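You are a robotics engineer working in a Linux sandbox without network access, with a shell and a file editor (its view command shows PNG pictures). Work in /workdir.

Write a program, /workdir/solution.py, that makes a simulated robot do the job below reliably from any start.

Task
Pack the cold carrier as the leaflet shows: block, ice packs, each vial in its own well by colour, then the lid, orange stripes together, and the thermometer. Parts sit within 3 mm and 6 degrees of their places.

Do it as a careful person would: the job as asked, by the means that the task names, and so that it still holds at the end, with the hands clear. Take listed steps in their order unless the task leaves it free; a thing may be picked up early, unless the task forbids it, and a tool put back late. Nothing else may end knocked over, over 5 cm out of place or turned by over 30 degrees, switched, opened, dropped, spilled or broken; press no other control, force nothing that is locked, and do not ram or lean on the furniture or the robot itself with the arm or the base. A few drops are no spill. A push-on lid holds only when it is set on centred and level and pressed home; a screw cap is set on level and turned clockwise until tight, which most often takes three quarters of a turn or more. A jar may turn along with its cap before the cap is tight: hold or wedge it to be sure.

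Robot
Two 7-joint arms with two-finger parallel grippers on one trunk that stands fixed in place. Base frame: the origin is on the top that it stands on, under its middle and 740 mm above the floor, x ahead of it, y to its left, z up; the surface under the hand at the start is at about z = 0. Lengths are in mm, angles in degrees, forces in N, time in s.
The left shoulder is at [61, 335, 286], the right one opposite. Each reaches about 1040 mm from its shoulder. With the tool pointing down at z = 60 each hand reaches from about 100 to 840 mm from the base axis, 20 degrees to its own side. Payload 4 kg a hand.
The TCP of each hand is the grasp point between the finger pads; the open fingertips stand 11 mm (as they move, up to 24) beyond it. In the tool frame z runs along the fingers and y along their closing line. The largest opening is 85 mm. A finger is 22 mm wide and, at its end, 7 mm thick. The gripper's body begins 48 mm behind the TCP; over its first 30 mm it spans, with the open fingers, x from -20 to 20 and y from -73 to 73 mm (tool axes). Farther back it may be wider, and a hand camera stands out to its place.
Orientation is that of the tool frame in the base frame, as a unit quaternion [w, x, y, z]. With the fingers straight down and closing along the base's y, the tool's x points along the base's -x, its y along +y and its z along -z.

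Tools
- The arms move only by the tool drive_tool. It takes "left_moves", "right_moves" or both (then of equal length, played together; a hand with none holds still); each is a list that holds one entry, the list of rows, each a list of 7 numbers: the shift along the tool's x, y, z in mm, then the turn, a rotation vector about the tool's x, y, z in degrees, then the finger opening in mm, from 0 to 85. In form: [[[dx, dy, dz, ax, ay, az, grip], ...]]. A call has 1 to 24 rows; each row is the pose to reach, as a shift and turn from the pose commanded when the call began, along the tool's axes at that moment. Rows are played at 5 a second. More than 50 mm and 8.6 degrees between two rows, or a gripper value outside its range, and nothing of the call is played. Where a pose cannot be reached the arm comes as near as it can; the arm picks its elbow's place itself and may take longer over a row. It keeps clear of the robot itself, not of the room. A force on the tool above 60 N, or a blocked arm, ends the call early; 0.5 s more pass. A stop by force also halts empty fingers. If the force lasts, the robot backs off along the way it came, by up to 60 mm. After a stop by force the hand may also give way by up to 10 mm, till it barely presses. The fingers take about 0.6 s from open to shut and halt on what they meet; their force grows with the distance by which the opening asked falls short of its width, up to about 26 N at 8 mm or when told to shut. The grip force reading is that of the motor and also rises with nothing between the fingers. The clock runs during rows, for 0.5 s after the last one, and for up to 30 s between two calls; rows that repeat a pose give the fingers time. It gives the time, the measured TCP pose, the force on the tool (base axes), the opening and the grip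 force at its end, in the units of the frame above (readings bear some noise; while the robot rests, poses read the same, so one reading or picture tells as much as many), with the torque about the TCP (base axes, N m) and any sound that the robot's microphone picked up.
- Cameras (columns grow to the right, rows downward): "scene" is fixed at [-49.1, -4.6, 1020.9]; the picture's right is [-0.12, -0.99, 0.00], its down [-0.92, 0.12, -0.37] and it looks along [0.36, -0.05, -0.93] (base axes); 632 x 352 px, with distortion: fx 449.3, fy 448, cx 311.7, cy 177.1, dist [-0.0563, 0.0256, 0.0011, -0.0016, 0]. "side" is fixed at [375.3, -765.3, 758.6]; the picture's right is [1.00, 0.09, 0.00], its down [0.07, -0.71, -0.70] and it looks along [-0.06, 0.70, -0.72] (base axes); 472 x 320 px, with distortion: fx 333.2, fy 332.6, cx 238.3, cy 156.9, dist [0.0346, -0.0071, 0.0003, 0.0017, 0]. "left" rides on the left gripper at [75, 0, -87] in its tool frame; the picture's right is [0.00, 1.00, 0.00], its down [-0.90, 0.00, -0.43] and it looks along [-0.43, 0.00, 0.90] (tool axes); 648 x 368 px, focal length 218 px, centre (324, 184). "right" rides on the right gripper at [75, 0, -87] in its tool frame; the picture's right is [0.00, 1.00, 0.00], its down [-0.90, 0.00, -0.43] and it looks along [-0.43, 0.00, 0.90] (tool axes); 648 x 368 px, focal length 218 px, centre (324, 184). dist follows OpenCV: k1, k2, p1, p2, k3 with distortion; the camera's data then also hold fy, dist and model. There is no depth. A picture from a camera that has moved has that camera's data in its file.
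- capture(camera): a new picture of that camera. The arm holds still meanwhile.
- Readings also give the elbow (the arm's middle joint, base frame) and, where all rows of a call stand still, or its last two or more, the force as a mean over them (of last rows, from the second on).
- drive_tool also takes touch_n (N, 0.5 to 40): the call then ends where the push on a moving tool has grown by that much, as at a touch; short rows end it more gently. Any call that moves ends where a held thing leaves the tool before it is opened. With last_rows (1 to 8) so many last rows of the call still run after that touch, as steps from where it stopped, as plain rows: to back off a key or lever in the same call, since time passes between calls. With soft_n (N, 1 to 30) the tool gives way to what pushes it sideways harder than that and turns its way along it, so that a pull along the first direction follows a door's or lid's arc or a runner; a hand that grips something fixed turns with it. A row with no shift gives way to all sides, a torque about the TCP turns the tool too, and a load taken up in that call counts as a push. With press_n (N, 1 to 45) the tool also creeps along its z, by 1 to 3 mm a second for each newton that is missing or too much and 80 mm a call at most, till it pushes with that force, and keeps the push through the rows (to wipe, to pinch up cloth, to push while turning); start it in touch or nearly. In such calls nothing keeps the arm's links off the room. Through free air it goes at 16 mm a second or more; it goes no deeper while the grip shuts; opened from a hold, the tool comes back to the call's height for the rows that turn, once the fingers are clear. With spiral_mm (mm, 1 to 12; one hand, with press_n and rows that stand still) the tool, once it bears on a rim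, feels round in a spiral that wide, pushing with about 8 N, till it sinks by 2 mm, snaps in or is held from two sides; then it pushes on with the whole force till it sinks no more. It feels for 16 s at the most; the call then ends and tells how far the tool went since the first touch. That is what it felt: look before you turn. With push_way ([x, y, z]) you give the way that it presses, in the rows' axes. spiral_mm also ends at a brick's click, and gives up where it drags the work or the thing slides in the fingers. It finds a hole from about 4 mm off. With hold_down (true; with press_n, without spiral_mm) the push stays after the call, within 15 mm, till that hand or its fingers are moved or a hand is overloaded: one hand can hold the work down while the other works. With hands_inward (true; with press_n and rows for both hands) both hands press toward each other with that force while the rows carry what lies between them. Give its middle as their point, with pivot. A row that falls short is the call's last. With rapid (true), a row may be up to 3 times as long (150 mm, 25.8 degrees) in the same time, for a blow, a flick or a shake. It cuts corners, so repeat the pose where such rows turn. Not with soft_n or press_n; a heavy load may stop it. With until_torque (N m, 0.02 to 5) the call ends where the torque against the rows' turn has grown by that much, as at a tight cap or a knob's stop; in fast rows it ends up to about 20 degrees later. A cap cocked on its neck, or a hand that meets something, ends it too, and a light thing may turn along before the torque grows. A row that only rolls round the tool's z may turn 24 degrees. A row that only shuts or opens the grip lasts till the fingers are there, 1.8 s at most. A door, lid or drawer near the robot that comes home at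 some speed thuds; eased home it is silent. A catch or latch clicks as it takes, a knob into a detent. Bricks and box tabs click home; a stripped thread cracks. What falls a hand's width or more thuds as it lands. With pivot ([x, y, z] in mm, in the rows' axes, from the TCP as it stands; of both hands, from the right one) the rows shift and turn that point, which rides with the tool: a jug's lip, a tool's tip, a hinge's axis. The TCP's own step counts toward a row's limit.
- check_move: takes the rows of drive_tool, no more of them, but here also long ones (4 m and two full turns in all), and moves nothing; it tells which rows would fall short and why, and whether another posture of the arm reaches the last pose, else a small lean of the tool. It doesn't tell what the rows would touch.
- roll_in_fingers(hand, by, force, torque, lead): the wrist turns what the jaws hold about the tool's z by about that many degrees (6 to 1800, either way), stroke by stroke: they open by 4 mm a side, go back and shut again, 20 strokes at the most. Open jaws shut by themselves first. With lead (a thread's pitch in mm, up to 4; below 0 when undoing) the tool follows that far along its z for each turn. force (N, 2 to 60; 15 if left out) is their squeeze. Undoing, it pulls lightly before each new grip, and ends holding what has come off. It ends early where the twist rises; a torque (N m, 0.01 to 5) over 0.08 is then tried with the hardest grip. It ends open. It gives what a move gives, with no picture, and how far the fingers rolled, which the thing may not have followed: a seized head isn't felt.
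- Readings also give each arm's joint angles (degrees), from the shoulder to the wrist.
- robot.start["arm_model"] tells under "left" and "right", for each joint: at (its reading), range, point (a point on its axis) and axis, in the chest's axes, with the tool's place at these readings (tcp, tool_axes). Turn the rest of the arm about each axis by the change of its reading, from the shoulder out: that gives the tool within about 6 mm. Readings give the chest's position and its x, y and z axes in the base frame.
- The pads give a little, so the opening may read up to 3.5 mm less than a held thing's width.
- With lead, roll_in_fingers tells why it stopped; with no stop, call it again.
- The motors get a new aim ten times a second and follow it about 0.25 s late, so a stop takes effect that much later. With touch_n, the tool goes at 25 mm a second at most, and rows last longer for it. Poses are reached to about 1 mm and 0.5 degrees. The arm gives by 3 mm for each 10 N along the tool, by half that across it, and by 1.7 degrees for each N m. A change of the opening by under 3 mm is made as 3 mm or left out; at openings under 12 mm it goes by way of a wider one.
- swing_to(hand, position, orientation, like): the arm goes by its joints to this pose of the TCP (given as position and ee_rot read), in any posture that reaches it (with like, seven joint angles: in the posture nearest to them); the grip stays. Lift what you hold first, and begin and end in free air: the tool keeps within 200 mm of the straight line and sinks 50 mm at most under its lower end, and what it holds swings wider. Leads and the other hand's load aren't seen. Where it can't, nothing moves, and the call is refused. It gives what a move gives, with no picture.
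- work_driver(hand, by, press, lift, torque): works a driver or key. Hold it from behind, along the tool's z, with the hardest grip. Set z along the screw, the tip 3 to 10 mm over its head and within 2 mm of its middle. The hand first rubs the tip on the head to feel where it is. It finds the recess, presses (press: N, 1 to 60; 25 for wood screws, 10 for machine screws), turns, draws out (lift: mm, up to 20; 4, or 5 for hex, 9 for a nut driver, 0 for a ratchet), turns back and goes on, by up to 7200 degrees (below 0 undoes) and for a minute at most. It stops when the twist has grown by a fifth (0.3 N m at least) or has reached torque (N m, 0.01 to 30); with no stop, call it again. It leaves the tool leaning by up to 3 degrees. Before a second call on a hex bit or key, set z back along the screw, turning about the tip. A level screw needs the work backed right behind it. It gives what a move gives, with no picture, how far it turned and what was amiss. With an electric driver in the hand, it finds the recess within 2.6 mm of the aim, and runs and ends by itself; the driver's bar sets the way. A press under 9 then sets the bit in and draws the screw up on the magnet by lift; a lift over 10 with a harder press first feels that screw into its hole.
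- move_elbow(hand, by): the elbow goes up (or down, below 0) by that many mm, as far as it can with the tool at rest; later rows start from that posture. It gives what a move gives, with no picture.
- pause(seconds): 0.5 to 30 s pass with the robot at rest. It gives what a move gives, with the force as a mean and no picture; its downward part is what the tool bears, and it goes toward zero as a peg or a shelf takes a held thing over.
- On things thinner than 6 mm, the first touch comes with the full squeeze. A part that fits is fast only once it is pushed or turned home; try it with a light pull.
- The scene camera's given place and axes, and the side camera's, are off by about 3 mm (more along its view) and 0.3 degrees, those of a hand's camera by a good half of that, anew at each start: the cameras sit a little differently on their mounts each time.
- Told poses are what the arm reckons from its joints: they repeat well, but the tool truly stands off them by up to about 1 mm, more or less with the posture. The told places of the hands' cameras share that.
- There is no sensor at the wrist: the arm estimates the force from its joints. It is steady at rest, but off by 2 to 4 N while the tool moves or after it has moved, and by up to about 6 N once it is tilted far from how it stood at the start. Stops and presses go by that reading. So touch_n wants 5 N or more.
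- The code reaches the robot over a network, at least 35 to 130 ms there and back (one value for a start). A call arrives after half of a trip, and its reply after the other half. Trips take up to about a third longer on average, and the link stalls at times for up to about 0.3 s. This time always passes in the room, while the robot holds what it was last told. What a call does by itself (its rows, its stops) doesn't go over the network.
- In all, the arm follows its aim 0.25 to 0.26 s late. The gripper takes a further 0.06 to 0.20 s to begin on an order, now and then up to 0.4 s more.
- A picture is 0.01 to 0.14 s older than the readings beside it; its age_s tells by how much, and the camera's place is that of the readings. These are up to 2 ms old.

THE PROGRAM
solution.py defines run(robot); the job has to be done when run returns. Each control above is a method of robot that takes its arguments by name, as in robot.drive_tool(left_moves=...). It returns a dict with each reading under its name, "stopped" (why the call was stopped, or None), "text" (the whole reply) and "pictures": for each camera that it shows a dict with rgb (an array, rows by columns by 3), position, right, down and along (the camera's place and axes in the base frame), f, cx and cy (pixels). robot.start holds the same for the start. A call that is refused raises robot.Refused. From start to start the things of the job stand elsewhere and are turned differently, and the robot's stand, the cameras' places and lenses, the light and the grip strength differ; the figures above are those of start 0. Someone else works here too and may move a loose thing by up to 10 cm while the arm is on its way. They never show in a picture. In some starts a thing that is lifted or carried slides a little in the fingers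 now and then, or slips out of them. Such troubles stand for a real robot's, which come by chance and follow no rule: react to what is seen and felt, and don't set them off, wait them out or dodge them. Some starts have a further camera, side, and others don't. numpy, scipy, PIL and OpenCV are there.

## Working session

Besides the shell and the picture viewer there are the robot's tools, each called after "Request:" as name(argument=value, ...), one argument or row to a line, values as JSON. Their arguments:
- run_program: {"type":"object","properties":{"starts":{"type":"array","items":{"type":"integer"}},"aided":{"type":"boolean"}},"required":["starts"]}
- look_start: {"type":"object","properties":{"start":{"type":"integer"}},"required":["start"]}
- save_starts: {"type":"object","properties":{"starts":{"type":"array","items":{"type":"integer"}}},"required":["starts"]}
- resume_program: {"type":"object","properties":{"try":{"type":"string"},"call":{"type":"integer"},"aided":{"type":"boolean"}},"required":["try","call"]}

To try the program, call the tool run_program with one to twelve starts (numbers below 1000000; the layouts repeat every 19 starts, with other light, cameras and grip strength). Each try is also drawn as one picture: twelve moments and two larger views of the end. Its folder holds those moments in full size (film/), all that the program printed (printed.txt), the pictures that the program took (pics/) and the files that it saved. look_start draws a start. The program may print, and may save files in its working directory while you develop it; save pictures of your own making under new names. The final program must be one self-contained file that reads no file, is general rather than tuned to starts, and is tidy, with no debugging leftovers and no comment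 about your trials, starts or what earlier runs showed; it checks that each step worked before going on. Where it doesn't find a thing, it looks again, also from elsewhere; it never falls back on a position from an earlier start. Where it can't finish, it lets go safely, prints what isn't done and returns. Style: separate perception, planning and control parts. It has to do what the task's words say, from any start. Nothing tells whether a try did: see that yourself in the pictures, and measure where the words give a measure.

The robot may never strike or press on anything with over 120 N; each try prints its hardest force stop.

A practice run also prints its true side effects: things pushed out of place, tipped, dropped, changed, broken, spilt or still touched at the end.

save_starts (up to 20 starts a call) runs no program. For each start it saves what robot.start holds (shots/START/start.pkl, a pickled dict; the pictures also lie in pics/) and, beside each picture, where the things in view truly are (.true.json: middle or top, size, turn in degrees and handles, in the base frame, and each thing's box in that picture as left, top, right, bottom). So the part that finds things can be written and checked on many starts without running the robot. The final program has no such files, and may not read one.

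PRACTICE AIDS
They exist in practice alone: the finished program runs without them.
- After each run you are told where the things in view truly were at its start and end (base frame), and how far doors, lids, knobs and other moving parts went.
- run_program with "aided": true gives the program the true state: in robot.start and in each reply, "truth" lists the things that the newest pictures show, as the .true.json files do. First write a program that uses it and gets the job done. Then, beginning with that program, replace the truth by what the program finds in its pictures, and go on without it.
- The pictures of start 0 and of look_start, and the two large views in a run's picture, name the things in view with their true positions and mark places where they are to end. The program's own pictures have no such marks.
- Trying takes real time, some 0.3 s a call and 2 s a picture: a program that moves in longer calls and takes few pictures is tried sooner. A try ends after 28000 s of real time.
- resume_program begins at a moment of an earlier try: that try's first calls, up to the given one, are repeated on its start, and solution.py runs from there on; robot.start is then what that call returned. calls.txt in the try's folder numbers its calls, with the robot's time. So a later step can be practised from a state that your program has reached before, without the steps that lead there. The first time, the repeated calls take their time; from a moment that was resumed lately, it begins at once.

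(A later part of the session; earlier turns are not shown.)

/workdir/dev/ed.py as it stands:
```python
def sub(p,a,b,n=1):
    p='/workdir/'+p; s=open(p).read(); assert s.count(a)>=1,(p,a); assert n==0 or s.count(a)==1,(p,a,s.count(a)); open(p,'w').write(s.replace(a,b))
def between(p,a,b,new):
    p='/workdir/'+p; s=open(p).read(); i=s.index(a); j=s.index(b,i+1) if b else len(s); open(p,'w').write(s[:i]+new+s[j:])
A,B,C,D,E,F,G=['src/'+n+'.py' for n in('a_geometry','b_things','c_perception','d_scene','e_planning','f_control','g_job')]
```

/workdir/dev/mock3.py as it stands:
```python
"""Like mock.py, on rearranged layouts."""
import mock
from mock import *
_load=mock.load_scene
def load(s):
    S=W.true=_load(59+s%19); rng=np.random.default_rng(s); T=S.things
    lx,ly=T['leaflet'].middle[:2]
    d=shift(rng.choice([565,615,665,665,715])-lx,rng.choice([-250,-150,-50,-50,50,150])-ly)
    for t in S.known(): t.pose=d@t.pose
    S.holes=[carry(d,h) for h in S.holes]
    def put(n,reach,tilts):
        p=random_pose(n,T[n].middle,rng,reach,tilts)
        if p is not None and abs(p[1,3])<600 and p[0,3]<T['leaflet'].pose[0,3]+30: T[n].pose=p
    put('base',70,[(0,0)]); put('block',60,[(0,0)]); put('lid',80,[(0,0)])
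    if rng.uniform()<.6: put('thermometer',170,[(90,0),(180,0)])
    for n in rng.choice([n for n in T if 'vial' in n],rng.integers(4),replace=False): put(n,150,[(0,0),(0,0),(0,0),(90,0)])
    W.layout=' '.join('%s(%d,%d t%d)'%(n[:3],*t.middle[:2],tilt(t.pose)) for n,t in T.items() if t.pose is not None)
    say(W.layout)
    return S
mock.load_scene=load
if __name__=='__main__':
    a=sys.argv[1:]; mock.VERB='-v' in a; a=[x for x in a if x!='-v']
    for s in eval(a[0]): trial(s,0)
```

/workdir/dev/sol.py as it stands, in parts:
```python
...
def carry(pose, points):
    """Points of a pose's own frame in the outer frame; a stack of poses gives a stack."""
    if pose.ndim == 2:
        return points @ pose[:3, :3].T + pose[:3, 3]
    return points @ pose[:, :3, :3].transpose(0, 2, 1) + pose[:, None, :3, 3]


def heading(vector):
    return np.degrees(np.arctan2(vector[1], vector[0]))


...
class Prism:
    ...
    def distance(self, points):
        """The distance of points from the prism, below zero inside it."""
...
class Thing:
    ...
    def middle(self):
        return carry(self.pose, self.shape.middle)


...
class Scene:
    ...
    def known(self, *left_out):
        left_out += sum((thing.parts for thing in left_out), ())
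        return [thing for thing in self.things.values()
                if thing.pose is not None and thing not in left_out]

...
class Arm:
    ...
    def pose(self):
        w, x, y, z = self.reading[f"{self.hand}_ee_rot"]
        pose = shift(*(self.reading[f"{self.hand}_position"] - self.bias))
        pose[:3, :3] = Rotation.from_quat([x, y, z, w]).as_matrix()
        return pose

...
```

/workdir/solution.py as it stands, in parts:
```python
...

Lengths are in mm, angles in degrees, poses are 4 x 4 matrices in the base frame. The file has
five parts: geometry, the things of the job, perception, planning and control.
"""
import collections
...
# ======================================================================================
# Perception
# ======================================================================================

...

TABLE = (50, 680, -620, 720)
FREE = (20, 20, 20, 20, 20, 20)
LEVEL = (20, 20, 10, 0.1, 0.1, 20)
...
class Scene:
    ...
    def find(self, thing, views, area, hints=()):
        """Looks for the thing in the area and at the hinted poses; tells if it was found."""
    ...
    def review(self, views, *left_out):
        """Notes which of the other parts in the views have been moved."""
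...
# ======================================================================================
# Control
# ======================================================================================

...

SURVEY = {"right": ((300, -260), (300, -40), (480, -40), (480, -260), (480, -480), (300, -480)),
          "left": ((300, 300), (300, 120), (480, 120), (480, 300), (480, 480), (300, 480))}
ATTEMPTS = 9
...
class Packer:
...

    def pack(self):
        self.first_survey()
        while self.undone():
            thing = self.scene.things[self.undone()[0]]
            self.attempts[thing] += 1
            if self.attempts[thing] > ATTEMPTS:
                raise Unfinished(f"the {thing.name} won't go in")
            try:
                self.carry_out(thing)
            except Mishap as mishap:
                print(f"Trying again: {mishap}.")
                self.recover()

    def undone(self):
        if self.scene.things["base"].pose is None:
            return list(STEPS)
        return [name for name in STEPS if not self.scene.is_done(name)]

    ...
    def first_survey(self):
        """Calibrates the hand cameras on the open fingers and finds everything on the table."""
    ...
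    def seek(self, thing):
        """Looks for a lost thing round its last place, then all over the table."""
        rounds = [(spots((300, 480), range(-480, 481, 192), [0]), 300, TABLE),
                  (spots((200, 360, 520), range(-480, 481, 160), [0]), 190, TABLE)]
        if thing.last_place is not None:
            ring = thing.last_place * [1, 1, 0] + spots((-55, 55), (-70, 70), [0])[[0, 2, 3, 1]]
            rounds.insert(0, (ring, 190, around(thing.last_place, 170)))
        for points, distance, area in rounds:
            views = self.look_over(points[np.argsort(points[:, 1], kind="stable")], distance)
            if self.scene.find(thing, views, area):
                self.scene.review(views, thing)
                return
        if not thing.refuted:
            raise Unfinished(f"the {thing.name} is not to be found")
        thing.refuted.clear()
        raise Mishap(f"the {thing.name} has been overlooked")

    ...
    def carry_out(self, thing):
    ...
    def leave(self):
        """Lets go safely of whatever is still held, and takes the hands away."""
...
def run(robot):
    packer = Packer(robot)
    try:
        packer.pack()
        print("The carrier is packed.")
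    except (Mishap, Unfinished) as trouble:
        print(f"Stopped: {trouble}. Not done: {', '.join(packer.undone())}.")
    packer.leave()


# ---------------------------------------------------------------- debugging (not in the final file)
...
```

Request:
run_program(
  starts=[159,160,161,162,163,164],
  aided=true,
)

```text
start 159: the program ran to its end; ended at 486 s after 380 calls; force stops 0; side effects: none; picture: runs/035_start159/film.png
truly, at the start (base frame, mm): cold carrier base middle [433.0, -50.0, 26.0], turned 70.0 degrees; cold block middle [348.0, -234.0, 37.0], turned 0.0 degrees; cold carrier lid middle [449.0, 216.0, 63.0], turned -89.0 degrees; frozen vial middle [313.0, -334.0, 29.0], turned 0.0 degrees; frozen vial middle [388.0, -334.0, 29.0], turned 0.0 degrees; frozen vial middle [349.0, -466.0, 25.0], turned -158.0 degrees; frozen vial middle [313.0, -399.0, 29.0], turned 0.0 degrees; frozen vial middle [388.0, -399.0, 29.0], turned 0.0 degrees; frozen vial middle [239.0, -370.0, 25.0], turned -164.0 degrees; ice pack middle [308.0, 263.0, 37.0], turned -89.0 degrees; ice pack middle [310.0, 163.0, 37.0], turned -89.0 degrees; dial thermometer middle [463.0, -234.0, 28.0], turned 0.0 degrees; cold carrier leaflet middle [644.0, -50.0, 133.0], turned -90.0 degrees; ice pack board middle [389.0, 215.0, 8.0], turned -89.0 degrees
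truly, at the end (base frame, mm): cold carrier base middle [433.0, -50.0, 26.0], turned 70.0 degrees; cold block middle [433.0, -51.0, 45.0], turned 69.0 degrees; cold carrier lid middle [434.0, -51.0, 89.0], turned 70.0 degrees; frozen vial middle [446.0, -55.0, 65.0], turned 29.0 degrees; frozen vial middle [458.0, -24.0, 65.0], turned 44.0 degrees; frozen vial middle [408.0, -78.0, 65.0], turned -106.0 degrees; frozen vial middle [420.0, -46.0, 65.0], turned 86.0 degrees; frozen vial middle [432.0, -14.0, 65.0], turned 53.0 degrees; frozen vial middle [434.0, -87.0, 65.0], turned -170.0 degrees; ice pack middle [457.0, 14.0, 49.0], turned -111.0 degrees; ice pack middle [410.0, -114.0, 49.0], turned -110.0 degrees; dial thermometer middle [421.0, 13.0, 102.0], turned 70.0 degrees; teal t-shirt middle [404.0, 480.0, 49.0], its own corners (two of the hem, then the upper outer ends) [[413.0, 387.0, 10.0], [385.0, 490.0, 7.0], [534.0, 399.0, 17.0], [344.0, 412.0, 6.0]], the middle of its top edge [436.0, 589.0, 10.0], 12% lying open; laundry basket middle [427.0, 488.0, 43.0], turned 0.0 degrees; vial board middle [387.0, -309.0, 19.0], turned 0.0 degrees
Trying again: the fingers didn't close on the lid.
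The carrier is packed.
calls 380 time 486.1 cpu 78

start 160: the program ran to its end; ended at 459 s after 357 calls; force stops 0; side effects: none; picture: runs/035_start160/film.png
truly, at the start (base frame, mm): cold carrier base middle [357.0, 193.0, 26.0], turned -7.0 degrees; cold block middle [473.0, -27.0, 37.0], turned -26.0 degrees; cold carrier lid middle [445.0, 419.0, 63.0], turned -88.0 degrees; frozen vial middle [360.0, -27.0, 29.0], turned -92.0 degrees; frozen vial middle [357.0, -102.0, 29.0], turned -92.0 degrees; frozen vial middle [375.0, -256.0, 25.0], turned 59.0 degrees; frozen vial middle [295.0, -25.0, 29.0], turned -92.0 degrees; frozen vial middle [292.0, -100.0, 29.0], turned -92.0 degrees; frozen vial middle [203.0, -244.0, 25.0], turned -71.0 degrees; ice pack middle [303.0, 465.0, 37.0], turned -88.0 degrees; ice pack middle [306.0, 365.0, 37.0], turned -88.0 degrees; dial thermometer middle [455.0, -180.0, 28.0], turned -92.0 degrees; ice pack board middle [385.0, 417.0, 8.0], turned -88.0 degrees; teal t-shirt middle [404.0, 680.0, 49.0], its own corners (two of the hem, then the upper outer ends) [[413.0, 587.0, 10.0], [385.0, 690.0, 7.0], [534.0, 599.0, 17.0], [344.0, 612.0, 6.0]], the middle of its top edge [436.0, 789.0, 10.0], 12% lying open; vial board middle [382.0, -103.0, 19.0], turned -92.0 degrees; cold carrier leaflet middle [647.0, 131.0, 133.0], turned -90.0 degrees
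truly, at the end (base frame, mm): cold carrier base middle [357.0, 193.0, 26.0], turned -7.0 degrees; cold block middle [358.0, 194.0, 45.0], turned -7.0 degrees; cold carrier lid middle [358.0, 193.0, 89.0], turned -7.0 degrees; frozen vial middle [355.0, 180.0, 65.0], turned -60.0 degrees; frozen vial middle [389.0, 176.0, 65.0], turned -56.0 degrees; frozen vial middle [325.0, 211.0, 65.0], turned 117.0 degrees; frozen vial middle [359.0, 207.0, 65.0], turned -52.0 degrees; frozen vial middle [393.0, 203.0, 65.0], turned -44.0 degrees; ice pack middle [289.0, 202.0, 49.0], turned 173.0 degrees; ice pack middle [424.0, 185.0, 49.0], turned 173.0 degrees; dial thermometer middle [417.0, 220.0, 102.0], turned -6.0 degrees; teal t-shirt middle [404.0, 680.0, 49.0], its own corners (two of the hem, then the upper outer ends) [[413.0, 587.0, 10.0], [385.0, 690.0, 7.0], [534.0, 599.0, 17.0], [344.0, 612.0, 6.0]], the middle of its top edge [436.0, 789.0, 10.0], 12% lying open; laundry basket middle [427.0, 688.0, 43.0], turned 0.0 degrees; ice pack board middle [385.0, 417.0, 8.0], turned -88.0 degrees
The carrier is packed.
calls 357 time 458.8 cpu 75

start 161: the program ran to its end; ended at 631 s after 438 calls; force stops 0; side effects: none; picture: runs/035_start161/film.png
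truly, at the start (base frame, mm): cold carrier base middle [189.0, -48.0, 26.0], turned 46.0 degrees; cold block middle [376.0, -215.0, 37.0], turned 12.0 degrees; cold carrier lid middle [367.0, 237.0, 63.0], turned 0.0 degrees; frozen vial middle [262.0, -233.0, 29.0], turned -90.0 degrees; frozen vial middle [262.0, -308.0, 29.0], turned -90.0 degrees; frozen vial middle [262.0, -383.0, 29.0], turned -90.0 degrees; frozen vial middle [197.0, -233.0, 29.0], turned -90.0 degrees; frozen vial middle [139.0, -347.0, 25.0], turned 113.0 degrees; frozen vial middle [225.0, -474.0, 25.0], turned -148.0 degrees; ice pack middle [207.0, 258.0, 37.0], turned -90.0 degrees; ice pack middle [207.0, 158.0, 37.0], turned -90.0 degrees; dial thermometer middle [483.0, -307.0, 24.0], turned 48.0 degrees; cold carrier leaflet middle [544.0, -50.0, 133.0], turned -90.0 degrees; ice pack board middle [287.0, 208.0, 8.0], turned -90.0 degrees; vial board middle [287.0, -308.0, 19.0], turned -90.0 degrees
truly, at the end (base frame, mm): cold carrier base middle [189.0, -48.0, 26.0], turned 46.0 degrees; cold block middle [188.0, -48.0, 45.0], turned 46.0 degrees; cold carrier lid middle [189.0, -47.0, 89.0], turned 45.0 degrees; frozen vial middle [197.0, -58.0, 65.0], turned -15.0 degrees; frozen vial middle [221.0, -33.0, 65.0], turned -8.0 degrees; frozen vial middle [154.0, -62.0, 65.0], turned -16.0 degrees; frozen vial middle [178.0, -38.0, 65.0], turned -80.0 degrees; frozen vial middle [201.0, -13.0, 65.0], turned 176.0 degrees; frozen vial middle [174.0, -81.0, 65.0], turned 30.0 degrees; ice pack middle [236.0, 1.0, 49.0], turned -134.0 degrees; ice pack middle [141.0, -95.0, 49.0], turned -134.0 degrees; dial thermometer middle [204.0, 16.0, 102.0], turned 46.0 degrees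; teal t-shirt middle [304.0, 480.0, 49.0], its own corners (two of the hem, then the upper outer ends) [[313.0, 387.0, 10.0], [285.0, 490.0, 7.0], [434.0, 399.0, 17.0], [244.0, 412.0, 6.0]], the middle of its top edge [336.0, 589.0, 10.0], 12% lying open; laundry basket middle [327.0, 488.0, 43.0], turned 0.0 degrees; vial board middle [287.0, -308.0, 19.0], turned -90.0 degrees
Trying again: the green vial has slipped.
The carrier is packed.
calls 438 time 630.5 cpu 109

start 162: the program ran to its end; ended at 562 s after 399 calls; force stops 0; side effects: none; picture: runs/035_start162/film.png
truly, at the start (base frame, mm): cold carrier base middle [373.0, 193.0, 26.0], turned -7.0 degrees; cold block middle [455.0, -27.0, 37.0], turned 118.0 degrees; cold carrier lid middle [497.0, 452.0, 63.0], turned -178.0 degrees; frozen vial middle [353.0, -31.0, 29.0], turned -89.0 degrees; frozen vial middle [354.0, -106.0, 29.0], turned -89.0 degrees; frozen vial middle [417.0, -255.0, 25.0], turned -22.0 degrees; frozen vial middle [288.0, -32.0, 29.0], turned -89.0 degrees; frozen vial middle [289.0, -107.0, 29.0], turned -89.0 degrees; frozen vial middle [364.0, -259.0, 25.0], turned -147.0 degrees; ice pack middle [300.0, 470.0, 37.0], turned -90.0 degrees; ice pack middle [301.0, 370.0, 37.0], turned -90.0 degrees; dial thermometer middle [595.0, -79.0, 16.0], turned -86.0 degrees; vial board middle [379.0, -106.0, 19.0], turned -89.0 degrees; ice pack board middle [380.0, 421.0, 8.0], turned -90.0 degrees; teal t-shirt middle [404.0, 680.0, 49.0], its own corners (two of the hem, then the upper outer ends) [[413.0, 587.0, 10.0], [385.0, 690.0, 7.0], [534.0, 599.0, 17.0], [344.0, 612.0, 6.0]], the middle of its top edge [436.0, 789.0, 10.0], 12% lying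 open; cold carrier leaflet middle [644.0, 150.0, 133.0], turned -90.0 degrees
truly, at the end (base frame, mm): cold carrier base middle [374.0, 193.0, 26.0], turned -7.0 degrees; cold block middle [374.0, 194.0, 45.0], turned 173.0 degrees; cold carrier lid middle [374.0, 194.0, 89.0], turned -7.0 degrees; frozen vial middle [372.0, 179.0, 65.0], turned -78.0 degrees; frozen vial middle [406.0, 176.0, 65.0], turned -75.0 degrees; frozen vial middle [341.0, 211.0, 65.0], turned 27.0 degrees; frozen vial middle [375.0, 208.0, 65.0], turned -59.0 degrees; frozen vial middle [409.0, 204.0, 65.0], turned -43.0 degrees; frozen vial middle [338.0, 184.0, 65.0], turned -110.0 degrees; ice pack middle [306.0, 202.0, 49.0], turned 173.0 degrees; ice pack middle [440.0, 185.0, 49.0], turned 173.0 degrees; dial thermometer middle [433.0, 221.0, 102.0], turned -8.0 degrees; teal t-shirt middle [404.0, 680.0, 49.0], its own corners (two of the hem, then the upper outer ends) [[413.0, 587.0, 10.0], [385.0, 690.0, 7.0], [534.0, 599.0, 17.0], [344.0, 612.0, 6.0]], the middle of its top edge [436.0, 789.0, 10.0], 12% lying open; laundry basket middle [427.0, 688.0, 43.0], turned 0.0 degrees; ice pack board middle [380.0, 421.0, 8.0], turned -90.0 degrees
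The carrier is packed.
calls 399 time 561.9 cpu 104

start 163: the program ran to its end; ended at 536 s after 397 calls; force stops 0; side effects: none; picture: runs/035_start163/film.png
truly, at the start (base frame, mm): cold carrier base middle [373.0, -60.0, 26.0], turned -158.0 degrees; cold block middle [436.0, -237.0, 37.0], turned 85.0 degrees; cold carrier lid middle [422.0, 223.0, 63.0], turned -99.0 degrees; frozen vial middle [362.0, -233.0, 29.0], turned -90.0 degrees; frozen vial middle [362.0, -308.0, 29.0], turned -90.0 degrees; frozen vial middle [373.0, -456.0, 25.0], turned -86.0 degrees; frozen vial middle [297.0, -233.0, 29.0], turned -90.0 degrees; frozen vial middle [238.0, -320.0, 25.0], turned -66.0 degrees; frozen vial middle [297.0, -383.0, 29.0], turned -90.0 degrees; ice pack middle [297.0, 237.0, 37.0], turned -85.0 degrees; ice pack middle [305.0, 137.0, 37.0], turned -85.0 degrees; dial thermometer middle [524.0, -449.0, 16.0], turned -97.0 degrees; vial board middle [387.0, -308.0, 19.0], turned -90.0 degrees; ice pack board middle [381.0, 194.0, 8.0], turned -85.0 degrees; cold carrier leaflet middle [644.0, -50.0, 133.0], turned -90.0 degrees
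truly, at the end (base frame, mm): cold carrier base middle [373.0, -60.0, 26.0], turned -158.0 degrees; cold block middle [374.0, -59.0, 45.0], turned 22.0 degrees; cold carrier lid middle [374.0, -59.0, 89.0], turned -158.0 degrees; frozen vial middle [368.0, -46.0, 65.0], turned -51.0 degrees; frozen vial middle [337.0, -59.0, 65.0], turned 24.0 degrees; frozen vial middle [410.0, -59.0, 65.0], turned -28.0 degrees; frozen vial middle [379.0, -72.0, 65.0], turned -68.0 degrees; frozen vial middle [347.0, -85.0, 65.0], turned -42.0 degrees; frozen vial middle [399.0, -33.0, 65.0], turned -42.0 degrees; ice pack middle [436.0, -34.0, 49.0], turned -158.0 degrees; ice pack middle [311.0, -86.0, 49.0], turned -158.0 degrees; dial thermometer middle [335.0, -112.0, 102.0], turned -160.0 degrees; teal t-shirt middle [404.0, 480.0, 49.0], its own corners (two of the hem, then the upper outer ends) [[413.0, 387.0, 10.0], [385.0, 490.0, 7.0], [534.0, 399.0, 17.0], [344.0, 412.0, 6.0]], the middle of its top edge [436.0, 589.0, 10.0], 12% lying open; laundry basket middle [427.0, 488.0, 43.0], turned 0.0 degrees; vial board middle [387.0, -308.0, 19.0], turned -90.0 degrees
The carrier is packed.
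calls 397 time 535.8 cpu 107

start 164: the program ran to its end; ended at 523 s after 406 calls; force stops 0; side effects: none; picture: runs/035_start164/film.png
truly, at the start (base frame, mm): cold carrier base middle [428.0, 188.0, 26.0], turned 177.0 degrees; cold block middle [443.0, -26.0, 37.0], turned 15.0 degrees; cold carrier lid middle [526.0, 439.0, 63.0], turned -3.0 degrees; frozen vial middle [362.0, -33.0, 29.0], turned -90.0 degrees; frozen vial middle [362.0, -108.0, 29.0], turned -90.0 degrees; frozen vial middle [350.0, -260.0, 25.0], turned 141.0 degrees; frozen vial middle [297.0, -33.0, 29.0], turned -90.0 degrees; frozen vial middle [297.0, -108.0, 29.0], turned -90.0 degrees; frozen vial middle [297.0, -183.0, 29.0], turned -90.0 degrees; ice pack middle [307.0, 458.0, 37.0], turned -90.0 degrees; ice pack middle [307.0, 358.0, 37.0], turned -90.0 degrees; dial thermometer middle [530.0, -194.0, 19.0], turned -53.0 degrees; teal t-shirt middle [404.0, 680.0, 49.0], its own corners (two of the hem, then the upper outer ends) [[413.0, 587.0, 10.0], [385.0, 690.0, 7.0], [534.0, 599.0, 17.0], [344.0, 612.0, 6.0]], the middle of its top edge [436.0, 789.0, 10.0], 12% lying open; laundry basket middle [427.0, 688.0, 43.0], turned 0.0 degrees; ice pack board middle [387.0, 408.0, 8.0], turned -90.0 degrees; vial board middle [387.0, -108.0, 19.0], turned -90.0 degrees
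truly, at the end (base frame, mm): cold carrier base middle [428.0, 188.0, 26.0], turned 177.0 degrees; cold block middle [428.0, 187.0, 45.0], turned -3.0 degrees; cold carrier lid middle [427.0, 187.0, 89.0], turned 177.0 degrees; frozen vial middle [429.0, 202.0, 65.0], turned -53.0 degrees; frozen vial middle [395.0, 204.0, 65.0], turned -52.0 degrees; frozen vial middle [461.0, 172.0, 65.0], turned 178.0 degrees; frozen vial middle [427.0, 174.0, 65.0], turned -61.0 degrees; frozen vial middle [393.0, 176.0, 65.0], turned -53.0 degrees; frozen vial middle [463.0, 200.0, 65.0], turned -47.0 degrees; ice pack middle [496.0, 184.0, 49.0], turned 177.0 degrees; ice pack middle [360.0, 192.0, 49.0], turned 176.0 degrees; dial thermometer middle [370.0, 156.0, 102.0], turned 175.0 degrees; teal t-shirt middle [404.0, 680.0, 49.0], its own corners (two of the hem, then the upper outer ends) [[413.0, 587.0, 10.0], [385.0, 690.0, 7.0], [534.0, 599.0, 17.0], [344.0, 612.0, 6.0]], the middle of its top edge [436.0, 789.0, 10.0], 12% lying open; laundry basket middle [427.0, 688.0, 43.0], turned 0.0 degrees; ice pack board middle [387.0, 408.0, 8.0], turned -90.0 degrees
Trying again: the first ice pack has slipped.
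The carrier is packed.
calls 406 time 523.2 cpu 89
```

```bash
cd /workdir/dev; for k in 2 3; do grep -c " ok " /tmp/mock$k.txt; grep -A4 "\*\*" /tmp/mock$k.txt | cut -c1-130 | head -50; done; pgrep -f "mock[23]"; grep -h "Trying\|While\|hits\|unreach" /tmp/mock2.txt /tmp/mock3.txt | sed 's/first \|second //; s/[a-z]* vial/vial/; s/\[.*\]//' | sort | uniq -c | sort -rn | head -20
```

```text
37
68 11 seed 2 **FAIL the yellow vial won't go in calls 164 rows 1013 pics 76 swings 0 62s
       DROP yellow vial at [394. -42.  72.] t90
       rel [-26.  -8.  72.]
       DROP yellow vial at [394. -42.  72.] t90
       Trying again: the yellow vial can't be taken where it seems to be.
44
1013 6 seed 0 **FAIL the yellow vial won't go in calls 159 rows 1158 pics 74 swings 0 13s
       Trying again: the yellow vial can't be taken where it seems to be.
       Trying again: the yellow vial can't be taken where it seems to be.
1014 7 seed 0 ok calls 229 rows 1606 pics 83 swings 0 28s
1015 8 seed 0 ok calls 202 rows 1353 pics 77 swings 0 6s
4219
      4        Trying again: the vial can't be taken where it seems to be.
      1        Trying again: there is no place to look from.
```

```bash
cd /workdir/dev; export OMP_NUM_THREADS=1 OPENBLAS_NUM_THREADS=1; python3 mock3.py "[1013]" -v 2>&1 | cut -c1-420 | head -12; cat > t1.py <<'E'
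import mock3, mock
from mock import *
S=mock3.load(1013); T=S.things; v=T['yellow vial']
print(v.middle.round(), v.pose[:3,2].round(2))
for o in S.known(v):
    d=min(so.distance(carry(inv(o.pose),carry(v.pose,v.shape.skin))).min() for so in o.shape.solids)
    if d<120: print(o.name,round(d),o.middle.round(),round(heading(o.pose[:,0])))
E
python3 t1.py
```

```text
    bas(282,76 t0) lea(565,49 t60) lid(346,364 t0) fir(280,336 t0) sec(277,-183 t0) blo(367,-157 t0) fir(201,284 t0) sec(199,384 t0) gre(270,-336 t0) red(190,-105 t0) yel(98,-324 t0) bla(255,-107 t0) blu(253,-182 t0) the(218,-164 t90) whi(188,-180 t0)
    pick block right c26 (367,-157,63 l0 y176) (282,76,73 l0 y-171)
    pick first ice pack right c47 (201,284,79 l0 y-178) (349,86,91 l0 y-81)
    pick second ice pack left c58 (207,384,82 l20 y-178) (216,58,94 l19 y98)
    pick green vial right c41 (272,-336,56 l10 y174) (320,69,96 l10 y-141)
    pick red vial left c10 (190,-105,60 l0 y96) (284,62,96 l0 y143)
    pick white vial left c17 (188,-180,60 l0 y103) (250,57,96 l0 y158)
    Trying again: the yellow vial can't be taken where it seems to be.
    Trying again: the yellow vial can't be taken where it seems to be.
    Trying again: the yellow vial can't be taken where it seems to be.
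    Trying again: the yellow vial can't be taken where it seems to be.
    Trying again: the yellow vial can't be taken where it seems to be.
[  99. -325.   26.] [0. 0. 1.]
second board 35 [ 278. -183.   19.] -92
```

```bash
cd /workdir; cp -r src bak/src_1930; cd dev; cat > e1.py <<'E'
from ed import *
sub(G,'''    def pack(self):
        self.first_survey()
        while self.undone():
''','''    def pack(self):
        while self.undone():
''')
sub(G,'''            try:
                self.carry_out(thing)
''','''            try:
                if not self.scene.known():
                    self.first_survey()
                self.carry_out(thing)
''')
sub(G,'''            if self.scene.find(thing, views, area):
                self.scene.review(views, thing)
''','''            if views and self.scene.find(thing, views, area):
                self.scene.review(views, thing)
''')
sub(G,'''Not done: {', '.join(packer.undone())}.")
    packer.leave()
''','''Not done: {', '.join(packer.undone())}.")
    finally:
        packer.leave()
''')
bar='# '+'='*86+'\n'
sub(G,'SURVEY = {"right"',bar+'# Control: the job, step by step\n'+bar+'\nSURVEY = {"right"')
sub(F,'# Control\n'+bar+'\n\n','# Control: one arm\n'+bar+'\n')
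sub(C,'# Perception\n','# Perception: pictures, and shapes fitted to them\n')
sub(D,'TABLE = (50',bar+'# Perception: where the things are\n'+bar+'\nTABLE = (50')
sub(A,'''The file has
five parts: geometry, the things of the job, perception, planning and control.
''','''After some
geometry and the things of the job come the three parts: perception, planning and control.
''')
E
python3 e1.py; cd ..; cat build.sh; ./build.sh final; grep -n -B3 -A5 "^# ====" solution.py | grep -v "^--" | cut -c1-100 | head -90; python3 -m pyflakes solution.py 2>&1 | head; awk 'length>100' solution.py | wc -l
```

```text
#!/bin/bash
cd /workdir; cat src/[a-z]_*.py > dev/sol.py
if [ "$1" = final ]; then cp dev/sol.py solution.py; fi
if [ "$1" = debug ]; then cat dev/sol.py dev/debug_tail.py > solution.py; if [ -n "$2" ]; then sed -i "s/^_ONLY = .*/_ONLY = '$2'.split(',')/" solution.py; fi; fi
17-from scipy.optimize import least_squares
18-from scipy.spatial.transform import Rotation
19-
20:# ======================================================================================
21-# Geometry
22:# ======================================================================================
23-
24-
25-def shift(x=0.0, y=0.0, z=0.0):
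26-    pose = np.eye(4)
27-    pose[:3, 3] = x, y, z
152-    return Prism(diameter, diameter, diameter / 2, bottom, top, x, y, bevel)
153-
154-
155:# ======================================================================================
156-# The things of the job. Each has its frame in the middle of its foot, with z up.
157:# ======================================================================================
158-
159-UPRIGHT = [(0, 0)]
160-
161-
162-@dataclass(eq=False)
293-            for turned in [np.eye(4)] + halves[shape]]
294-
295-
296:# ======================================================================================
297-# Perception: pictures, and shapes fitted to them
298:# ======================================================================================
299-
300-HUES = {"red": (0, 18), "orange": (-38, 16), "yellow": (-79, 16), "green": (-140, 22),
301-        "blue": (120, 16), "navy": (137, 12), "ice": (156, 10), "teal": (165, 14)}
302-SHADES = {"cream": (0, 0.25), "plain": (-0.5, -0.1), "dim": (0.2, -0.3), "dark": (-0.15, -0.5),
303-          "black": (-0.15, -0.5)}
797-    return shift(*error[:3]) @ turn(*error[3:6])
798-
799-
800:# ======================================================================================
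801-# Perception: where the things are
802:# ======================================================================================
803-
804-TABLE = (50, 680, -620, 720)
805-FREE = (20, 20, 20, 20, 20, 20)
806-LEVEL = (20, 20, 10, 0.1, 0.1, 20)
807-ON_TABLE = (20, 20, 1, 0.1, 0.1, 20)
1201-            self.holes += [carry(pose, hole.middle) for hole, _ in VIAL_BOARD.marks]
1202-
1203-
1204:# ======================================================================================
1205-# Planning
1206:# ======================================================================================
1207-
1208-SHOULDERS = {"left": np.array([58, 333, 286]), "right": np.array([58, -333, 286])}
1209-UPPER_ARM, FOREARM, HAND_LENGTH = 420.8, 314.4, 309.5
1210-DOWN = np.diag([-1.0, 1, -1, 1])
1211-ROW_SHIFT, ROW_TURN = 44, 7.5
1671-    return tool_pose((330, np.copysign(560, SHOULDERS[hand][1]), 320))
1672-
1673-
1674:# ======================================================================================
1675-# Control: one arm
1676:# ======================================================================================
1677-
1678-EASY_POSTURE = [0, 5, 0, 95, 0, 80, 0]
1679-
1680-
1681-class Mishap(Exception):
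1802-        return View(picture, told @ self.lens, self.width), tool
1803-
1804-
1805:# ======================================================================================
1806-# Control: the job, step by step
1807:# ======================================================================================
1808-
1809-SURVEY = {"right": ((300, -260), (300, -40), (480, -40), (480, -260), (480, -480), (300, -480))
1810-          "left": ((300, 300), (300, 120), (480, 120), (480, 300), (480, 480), (300, 480))}
1811-ATTEMPTS = 9
1812-BACK_OFF = 50
python3.13: No module named pyflakes
0
```

```bash
cd /workdir; python3 -c "
import ast,sys
src=open('solution.py').read(); t=ast.parse(src)
names={n.id for n in ast.walk(t) if isinstance(n,ast.Name) and isinstance(n.ctx,ast.Load)}|{n.attr for n in ast.walk(t) if isinstance(n,ast.Attribute)}
defs=[n.name for n in ast.walk(t) if isinstance(n,(ast.FunctionDef,ast.ClassDef))]+[x.id for n in t.body if isinstance(n,ast.Assign) for y in n.targets for x in ast.walk(y) if isinstance(x,ast.Name)]
imps=[a.asname or a.name for n in t.body if isinstance(n,(ast.Import,ast.ImportFrom)) for a in n.names]
print('unused:',[d for d in defs+imps if d not in names and not d.startswith('__')])
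"; grep -n "open(\|pickle\|truth\|print(" solution.py; head -6 solution.py; cp solution.py bak/final_1.py; md5sum solution.py
```

```text
unused: ['run']
1836:                print(f"Trying again: {mishap}.")
2179:                    print(f"While putting things right, {mishap}.")
2212:        print("The carrier is packed.")
2214:        print(f"Stopped: {trouble}. Not done: {', '.join(packer.undone())}.")
"""Packs the cold carrier as its leaflet shows.

Lengths are in mm, angles in degrees, poses are 4 x 4 matrices in the base frame. After some
geometry and the things of the job come the three parts: perception, planning and control.
"""
import collections
068e8588233a52bdc1591fc282cea332  solution.py
```

Request:
run_program(
  starts=[200,201,202,203,204,205],
)

```text
start 200: the program ran to its end; ended at 565 s after 417 calls; force stops 0; side effects: none; picture: runs/036_start200/film.png
truly, at the start (base frame, mm): cold carrier base middle [373.0, 193.0, 26.0], turned -7.0 degrees; cold block middle [455.0, -27.0, 37.0], turned 118.0 degrees; cold carrier lid middle [497.0, 452.0, 63.0], turned -178.0 degrees; frozen vial middle [353.0, -31.0, 29.0], turned -89.0 degrees; frozen vial middle [354.0, -106.0, 29.0], turned -89.0 degrees; frozen vial middle [417.0, -255.0, 25.0], turned -22.0 degrees; frozen vial middle [288.0, -32.0, 29.0], turned -89.0 degrees; frozen vial middle [289.0, -107.0, 29.0], turned -89.0 degrees; frozen vial middle [364.0, -259.0, 25.0], turned -147.0 degrees; ice pack middle [300.0, 470.0, 37.0], turned -90.0 degrees; ice pack middle [301.0, 370.0, 37.0], turned -90.0 degrees; dial thermometer middle [595.0, -79.0, 16.0], turned -86.0 degrees; ice pack board middle [380.0, 421.0, 8.0], turned -90.0 degrees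; vial board middle [379.0, -106.0, 19.0], turned -89.0 degrees; teal t-shirt middle [404.0, 680.0, 49.0], its own corners (two of the hem, then the upper outer ends) [[413.0, 587.0, 10.0], [385.0, 690.0, 7.0], [534.0, 599.0, 17.0], [344.0, 612.0, 6.0]], the middle of its top edge [436.0, 789.0, 10.0], 12% lying open; laundry basket middle [427.0, 688.0, 43.0], turned 0.0 degrees
truly, at the end (base frame, mm): cold carrier base middle [373.0, 195.0, 26.0], turned -6.0 degrees; cold block middle [373.0, 196.0, 45.0], turned 174.0 degrees; cold carrier lid middle [373.0, 194.0, 89.0], turned -6.0 degrees; frozen vial middle [372.0, 182.0, 65.0], turned -81.0 degrees; frozen vial middle [406.0, 178.0, 65.0], turned -53.0 degrees; frozen vial middle [341.0, 212.0, 65.0], turned 28.0 degrees; frozen vial middle [375.0, 209.0, 65.0], turned -51.0 degrees; frozen vial middle [408.0, 205.0, 65.0], turned -48.0 degrees; frozen vial middle [338.0, 185.0, 65.0], turned -111.0 degrees; ice pack middle [306.0, 202.0, 49.0], turned 174.0 degrees; ice pack middle [442.0, 188.0, 49.0], turned 174.0 degrees; dial thermometer middle [432.0, 223.0, 102.0], turned -5.0 degrees; teal t-shirt middle [404.0, 680.0, 49.0], its own corners (two of the hem, then the upper outer ends) [[413.0, 587.0, 10.0], [385.0, 690.0, 7.0], [534.0, 599.0, 17.0], [344.0, 612.0, 6.0]], the middle of its top edge [436.0, 789.0, 10.0], 12% lying open; laundry basket middle [427.0, 688.0, 43.0], turned 0.0 degrees; ice pack board middle [380.0, 421.0, 8.0], turned -90.0 degrees
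Trying again: the block has slipped.
The carrier is packed.

start 201: the program ran to its end; ended at 556 s after 409 calls; force stops 0; side effects: none; picture: runs/036_start201/film.png
truly, at the start (base frame, mm): cold carrier base middle [373.0, -60.0, 26.0], turned -158.0 degrees; cold block middle [436.0, -237.0, 37.0], turned 85.0 degrees; cold carrier lid middle [422.0, 223.0, 63.0], turned -99.0 degrees; frozen vial middle [362.0, -233.0, 29.0], turned -90.0 degrees; frozen vial middle [362.0, -308.0, 29.0], turned -90.0 degrees; frozen vial middle [373.0, -456.0, 25.0], turned -86.0 degrees; frozen vial middle [297.0, -233.0, 29.0], turned -90.0 degrees; frozen vial middle [238.0, -320.0, 25.0], turned -66.0 degrees; frozen vial middle [297.0, -383.0, 29.0], turned -90.0 degrees; ice pack middle [297.0, 237.0, 37.0], turned -85.0 degrees; ice pack middle [305.0, 137.0, 37.0], turned -85.0 degrees; dial thermometer middle [524.0, -449.0, 16.0], turned -97.0 degrees; vial board middle [387.0, -308.0, 19.0], turned -90.0 degrees; cold carrier leaflet middle [644.0, -50.0, 133.0], turned -90.0 degrees; ice pack board middle [381.0, 194.0, 8.0], turned -85.0 degrees
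truly, at the end (base frame, mm): cold carrier base middle [373.0, -60.0, 26.0], turned -158.0 degrees; cold block middle [373.0, -60.0, 45.0], turned 22.0 degrees; cold carrier lid middle [373.0, -60.0, 89.0], turned -158.0 degrees; frozen vial middle [368.0, -47.0, 65.0], turned -62.0 degrees; frozen vial middle [337.0, -60.0, 65.0], turned -34.0 degrees; frozen vial middle [410.0, -61.0, 65.0], turned -29.0 degrees; frozen vial middle [379.0, -73.0, 65.0], turned -75.0 degrees; frozen vial middle [347.0, -86.0, 65.0], turned -41.0 degrees; frozen vial middle [399.0, -34.0, 65.0], turned 7.0 degrees; ice pack middle [310.0, -85.0, 49.0], turned -157.0 degrees; ice pack middle [436.0, -34.0, 49.0], turned -158.0 degrees; dial thermometer middle [334.0, -113.0, 102.0], turned -158.0 degrees; teal t-shirt middle [404.0, 480.0, 49.0], its own corners (two of the hem, then the upper outer ends) [[413.0, 387.0, 10.0], [385.0, 490.0, 7.0], [534.0, 399.0, 17.0], [344.0, 412.0, 6.0]], the middle of its top edge [436.0, 589.0, 10.0], 12% lying open; laundry basket middle [427.0, 488.0, 43.0], turned 0.0 degrees; vial board middle [387.0, -308.0, 19.0], turned -90.0 degrees
The carrier is packed.

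start 202: the program ran to its end; ended at 482 s after 363 calls; force stops 0; side effects: none; picture: runs/036_start202/film.png
truly, at the start (base frame, mm): cold carrier base middle [428.0, 188.0, 26.0], turned 177.0 degrees; cold block middle [443.0, -26.0, 37.0], turned 15.0 degrees; cold carrier lid middle [526.0, 439.0, 63.0], turned -3.0 degrees; frozen vial middle [362.0, -33.0, 29.0], turned -90.0 degrees; frozen vial middle [362.0, -108.0, 29.0], turned -90.0 degrees; frozen vial middle [350.0, -260.0, 25.0], turned 141.0 degrees; frozen vial middle [297.0, -33.0, 29.0], turned -90.0 degrees; frozen vial middle [297.0, -108.0, 29.0], turned -90.0 degrees; frozen vial middle [297.0, -183.0, 29.0], turned -90.0 degrees; ice pack middle [307.0, 458.0, 37.0], turned -90.0 degrees; ice pack middle [307.0, 358.0, 37.0], turned -90.0 degrees; dial thermometer middle [530.0, -194.0, 19.0], turned -53.0 degrees; teal t-shirt middle [404.0, 680.0, 49.0], its own corners (two of the hem, then the upper outer ends) [[413.0, 587.0, 10.0], [385.0, 690.0, 7.0], [534.0, 599.0, 17.0], [344.0, 612.0, 6.0]], the middle of its top edge [436.0, 789.0, 10.0], 12% lying open; ice pack board middle [387.0, 408.0, 8.0], turned -90.0 degrees; laundry basket middle [427.0, 688.0, 43.0], turned 0.0 degrees; vial board middle [387.0, -108.0, 19.0], turned -90.0 degrees
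truly, at the end (base frame, mm): cold carrier base middle [428.0, 188.0, 26.0], turned 177.0 degrees; cold block middle [429.0, 187.0, 45.0], turned -4.0 degrees; cold carrier lid middle [428.0, 188.0, 89.0], turned 176.0 degrees; frozen vial middle [430.0, 202.0, 65.0], turned -81.0 degrees; frozen vial middle [396.0, 204.0, 65.0], turned -65.0 degrees; frozen vial middle [462.0, 172.0, 65.0], turned -172.0 degrees; frozen vial middle [428.0, 174.0, 65.0], turned -53.0 degrees; frozen vial middle [395.0, 176.0, 65.0], turned -63.0 degrees; frozen vial middle [464.0, 199.0, 65.0], turned -30.0 degrees; ice pack middle [497.0, 184.0, 49.0], turned 176.0 degrees; ice pack middle [360.0, 192.0, 49.0], turned 176.0 degrees; dial thermometer middle [370.0, 157.0, 102.0], turned 176.0 degrees; teal t-shirt middle [404.0, 680.0, 49.0], its own corners (two of the hem, then the upper outer ends) [[413.0, 587.0, 10.0], [385.0, 690.0, 7.0], [534.0, 599.0, 17.0], [344.0, 612.0, 6.0]], the middle of its top edge [436.0, 789.0, 10.0], 12% lying open; laundry basket middle [427.0, 688.0, 43.0], turned 0.0 degrees; ice pack board middle [387.0, 408.0, 8.0], turned -90.0 degrees
The carrier is packed.

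start 203: the program ran to its end; ended at 479 s after 398 calls; force stops 0; side effects: none; picture: runs/036_start203/film.png
truly, at the start (base frame, mm): cold carrier base middle [335.0, -64.0, 26.0], turned 174.0 degrees; cold block middle [462.0, -268.0, 37.0], turned -90.0 degrees; cold carrier lid middle [441.0, 210.0, 63.0], turned -88.0 degrees; frozen vial middle [362.0, -233.0, 29.0], turned -90.0 degrees; frozen vial middle [362.0, -308.0, 29.0], turned -90.0 degrees; frozen vial middle [356.0, -471.0, 25.0], turned 39.0 degrees; frozen vial middle [297.0, -233.0, 29.0], turned -90.0 degrees; frozen vial middle [297.0, -308.0, 29.0], turned -90.0 degrees; frozen vial middle [177.0, -431.0, 25.0], turned 128.0 degrees; ice pack middle [299.0, 255.0, 37.0], turned -88.0 degrees; ice pack middle [303.0, 155.0, 37.0], turned -88.0 degrees; dial thermometer middle [462.0, -383.0, 28.0], turned -90.0 degrees; vial board middle [387.0, -308.0, 19.0], turned -90.0 degrees; cold carrier leaflet middle [644.0, -50.0, 133.0], turned -90.0 degrees; ice pack board middle [381.0, 208.0, 8.0], turned -88.0 degrees
truly, at the end (base frame, mm): cold carrier base middle [335.0, -65.0, 26.0], turned 174.0 degrees; cold block middle [335.0, -64.0, 45.0], turned -7.0 degrees; cold carrier lid middle [336.0, -65.0, 89.0], turned 173.0 degrees; frozen vial middle [337.0, -50.0, 65.0], turned -58.0 degrees; frozen vial middle [303.0, -46.0, 65.0], turned -39.0 degrees; frozen vial middle [334.0, -78.0, 65.0], turned -84.0 degrees; frozen vial middle [300.0, -74.0, 65.0], turned -72.0 degrees; frozen vial middle [371.0, -54.0, 65.0], turned -104.0 degrees; ice pack middle [267.0, -58.0, 49.0], turned 173.0 degrees; ice pack middle [403.0, -72.0, 49.0], turned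 174.0 degrees; dial thermometer middle [277.0, -92.0, 102.0], turned 173.0 degrees; teal t-shirt middle [404.0, 480.0, 49.0], its own corners (two of the hem, then the upper outer ends) [[413.0, 387.0, 10.0], [385.0, 490.0, 7.0], [534.0, 399.0, 17.0], [344.0, 412.0, 6.0]], the middle of its top edge [436.0, 589.0, 10.0], 12% lying open; laundry basket middle [427.0, 488.0, 43.0], turned 0.0 degrees; vial board middle [387.0, -308.0, 19.0], turned -90.0 degrees
The carrier is packed.

start 204: the program ran to its end; ended at 523 s after 378 calls; force stops 0; side effects: none; picture: runs/036_start204/film.png
truly, at the start (base frame, mm): cold carrier base middle [189.0, 149.0, 26.0], turned 99.0 degrees; cold block middle [397.0, -82.0, 37.0], turned -76.0 degrees; cold carrier lid middle [347.0, 408.0, 63.0], turned -90.0 degrees; frozen vial middle [262.0, -33.0, 29.0], turned -90.0 degrees; frozen vial middle [262.0, -108.0, 29.0], turned -90.0 degrees; frozen vial middle [262.0, -183.0, 29.0], turned -90.0 degrees; frozen vial middle [197.0, -33.0, 29.0], turned -90.0 degrees; frozen vial middle [197.0, -108.0, 29.0], turned -90.0 degrees; frozen vial middle [76.0, -186.0, 25.0], turned 153.0 degrees; ice pack middle [207.0, 458.0, 37.0], turned -90.0 degrees; ice pack middle [207.0, 358.0, 37.0], turned -90.0 degrees; dial thermometer middle [362.0, -183.0, 28.0], turned -90.0 degrees; ice pack board middle [287.0, 408.0, 8.0], turned -90.0 degrees; cold carrier leaflet middle [544.0, 150.0, 133.0], turned -90.0 degrees; teal t-shirt middle [304.0, 680.0, 49.0], its own corners (two of the hem, then the upper outer ends) [[313.0, 587.0, 10.0], [285.0, 690.0, 7.0], [434.0, 599.0, 17.0], [244.0, 612.0, 6.0]], the middle of its top edge [336.0,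 789.0, 10.0], 12% lying open; laundry basket middle [327.0, 688.0, 43.0], turned 0.0 degrees
truly, at the end (base frame, mm): cold carrier base middle [189.0, 149.0, 26.0], turned 99.0 degrees; cold block middle [190.0, 149.0, 45.0], turned -81.0 degrees; cold carrier lid middle [190.0, 149.0, 89.0], turned 99.0 degrees; frozen vial middle [203.0, 151.0, 65.0], turned -91.0 degrees; frozen vial middle [199.0, 185.0, 65.0], turned -100.0 degrees; frozen vial middle [182.0, 113.0, 65.0], turned -81.0 degrees; frozen vial middle [176.0, 146.0, 65.0], turned -83.0 degrees; frozen vial middle [170.0, 180.0, 65.0], turned -76.0 degrees; frozen vial middle [210.0, 117.0, 65.0], turned 156.0 degrees; ice pack middle [177.0, 216.0, 49.0], turned -81.0 degrees; ice pack middle [199.0, 81.0, 49.0], turned -81.0 degrees; dial thermometer middle [147.0, 199.0, 102.0], turned 100.0 degrees; teal t-shirt middle [304.0, 680.0, 49.0], its own corners (two of the hem, then the upper outer ends) [[313.0, 587.0, 10.0], [285.0, 690.0, 7.0], [434.0, 599.0, 17.0], [244.0, 612.0, 6.0]], the middle of its top edge [336.0, 789.0, 10.0], 12% lying open; laundry basket middle [327.0, 688.0, 43.0], turned 0.0 degrees; ice pack board middle [287.0, 408.0, 8.0], turned -90.0 degrees
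The carrier is packed.

start 205: the program ran to its end; ended at 482 s after 360 calls; force stops 0; side effects: none; picture: runs/036_start205/film.png
truly, at the start (base frame, mm): cold carrier base middle [359.0, -86.0, 26.0], turned -2.0 degrees; cold block middle [462.0, -268.0, 37.0], turned -90.0 degrees; cold carrier lid middle [447.0, 208.0, 63.0], turned -90.0 degrees; frozen vial middle [362.0, -233.0, 29.0], turned -90.0 degrees; frozen vial middle [362.0, -308.0, 29.0], turned -90.0 degrees; frozen vial middle [362.0, -383.0, 29.0], turned -90.0 degrees; frozen vial middle [297.0, -233.0, 29.0], turned -90.0 degrees; frozen vial middle [297.0, -308.0, 29.0], turned -90.0 degrees; frozen vial middle [362.0, -467.0, 25.0], turned 2.0 degrees; ice pack middle [307.0, 258.0, 37.0], turned -90.0 degrees; ice pack middle [307.0, 158.0, 37.0], turned -90.0 degrees; dial thermometer middle [462.0, -383.0, 28.0], turned -90.0 degrees; vial board middle [387.0, -308.0, 19.0], turned -90.0 degrees; cold carrier leaflet middle [643.0, -63.0, 133.0], turned -89.0 degrees; ice pack board middle [387.0, 208.0, 8.0], turned -90.0 degrees
truly, at the end (base frame, mm): cold carrier base middle [359.0, -86.0, 26.0], turned -2.0 degrees; cold block middle [360.0, -86.0, 45.0], turned -3.0 degrees; cold carrier lid middle [360.0, -86.0, 89.0], turned -2.0 degrees; frozen vial middle [359.0, -101.0, 65.0], turned -75.0 degrees; frozen vial middle [393.0, -102.0, 65.0], turned -25.0 degrees; frozen vial middle [326.0, -71.0, 65.0], turned -55.0 degrees; frozen vial middle [361.0, -72.0, 65.0], turned -74.0 degrees; frozen vial middle [395.0, -74.0, 65.0], turned -59.0 degrees; frozen vial middle [326.0, -98.0, 65.0], turned 81.0 degrees; ice pack middle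 [427.0, -88.0, 49.0], turned 177.0 degrees; ice pack middle [291.0, -83.0, 49.0], turned 178.0 degrees; dial thermometer middle [417.0, -53.0, 102.0], turned -10.0 degrees; teal t-shirt middle [404.0, 480.0, 49.0], its own corners (two of the hem, then the upper outer ends) [[413.0, 387.0, 10.0], [385.0, 490.0, 7.0], [534.0, 399.0, 17.0], [344.0, 412.0, 6.0]], the middle of its top edge [436.0, 589.0, 10.0], 12% lying open; laundry basket middle [427.0, 488.0, 43.0], turned 0.0 degrees; vial board middle [387.0, -308.0, 19.0], turned -90.0 degrees
Trying again: the right arm was stopped on its way.
The carrier is packed.
```

```bash
cd /workdir/runs/036_start205; cat printed.txt; head -3 calls.txt | cut -c1-250; tail -42 calls.txt | cut -c1-200; ls pics | tail -8; grep -n -i "stop\|short" calls.txt | grep -v touch | cut -c1-250 | head
```

```text
Trying again: the right arm was stopped on its way.
The carrier is packed.
1 0.1 s check_move
2 5.3 s drive_tool
3 7.1 s drive_tool
319 420.5 s capture
320 425.1 s drive_tool
321 426.5 s drive_tool
322 428.7 s drive_tool
323 430.5 s drive_tool
324 432.3 s drive_tool
325 433.7 s drive_tool
326 435.1 s drive_tool
327 436.6 s drive_tool
328 436.7 s capture
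329 437.9 s drive_tool
330 438.1 s capture
331 438.5 s check_move
332 443.0 s drive_tool
333 443.1 s check_move
334 446.6 s drive_tool
335 446.7 s capture
336 447.9 s drive_tool
337 448.0 s capture
338 449.2 s check_move
339 450.8 s drive_tool
340 452.6 s drive_tool
341 454.2 s drive_tool
342 455.4 s drive_tool
343 455.6 s check_move
344 460.2 s drive_tool
345 460.4 s capture
346 460.5 s check_move
347 462.1 s drive_tool
348 462.2 s capture
349 463.5 s drive_tool
350 463.6 s capture
351 466.6 s drive_tool
352 468.2 s drive_tool
353 472.1 s drive_tool
354 473.3 s drive_tool
355 474.7 s drive_tool
356 476.2 s drive_tool
357 476.2 s capture
358 477.3 s drive_tool
359 477.5 s check_move
360 481.5 s drive_tool
383_right.json
383_right.png
386_right.json
386_right.png
388_right.json
388_right.png
396_right.json
396_right.png
```

```bash
cd /workdir; python3 - <<'E'
import cv2,glob,numpy as np
fs=sorted(glob.glob('runs/036_start205/pics/*.png'))[-7:]
print(fs)
ims=[cv2.resize(cv2.imread(f)[120:330,190:460],None,fx=1.6,fy=1.6,interpolation=cv2.INTER_CUBIC) for f in fs[1:]]
cv2.imwrite('view/a.png',np.vstack([np.hstack(ims[:3]),np.hstack(ims[3:])]))
E
./build.sh debug
```

```text
['runs/036_start205/pics/367_left.png', 'runs/036_start205/pics/372_right.png', 'runs/036_start205/pics/374_right.png', 'runs/036_start205/pics/383_right.png', 'runs/036_start205/pics/386_right.png', 'runs/036_start205/pics/388_right.png', 'runs/036_start205/pics/396_right.png']
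```

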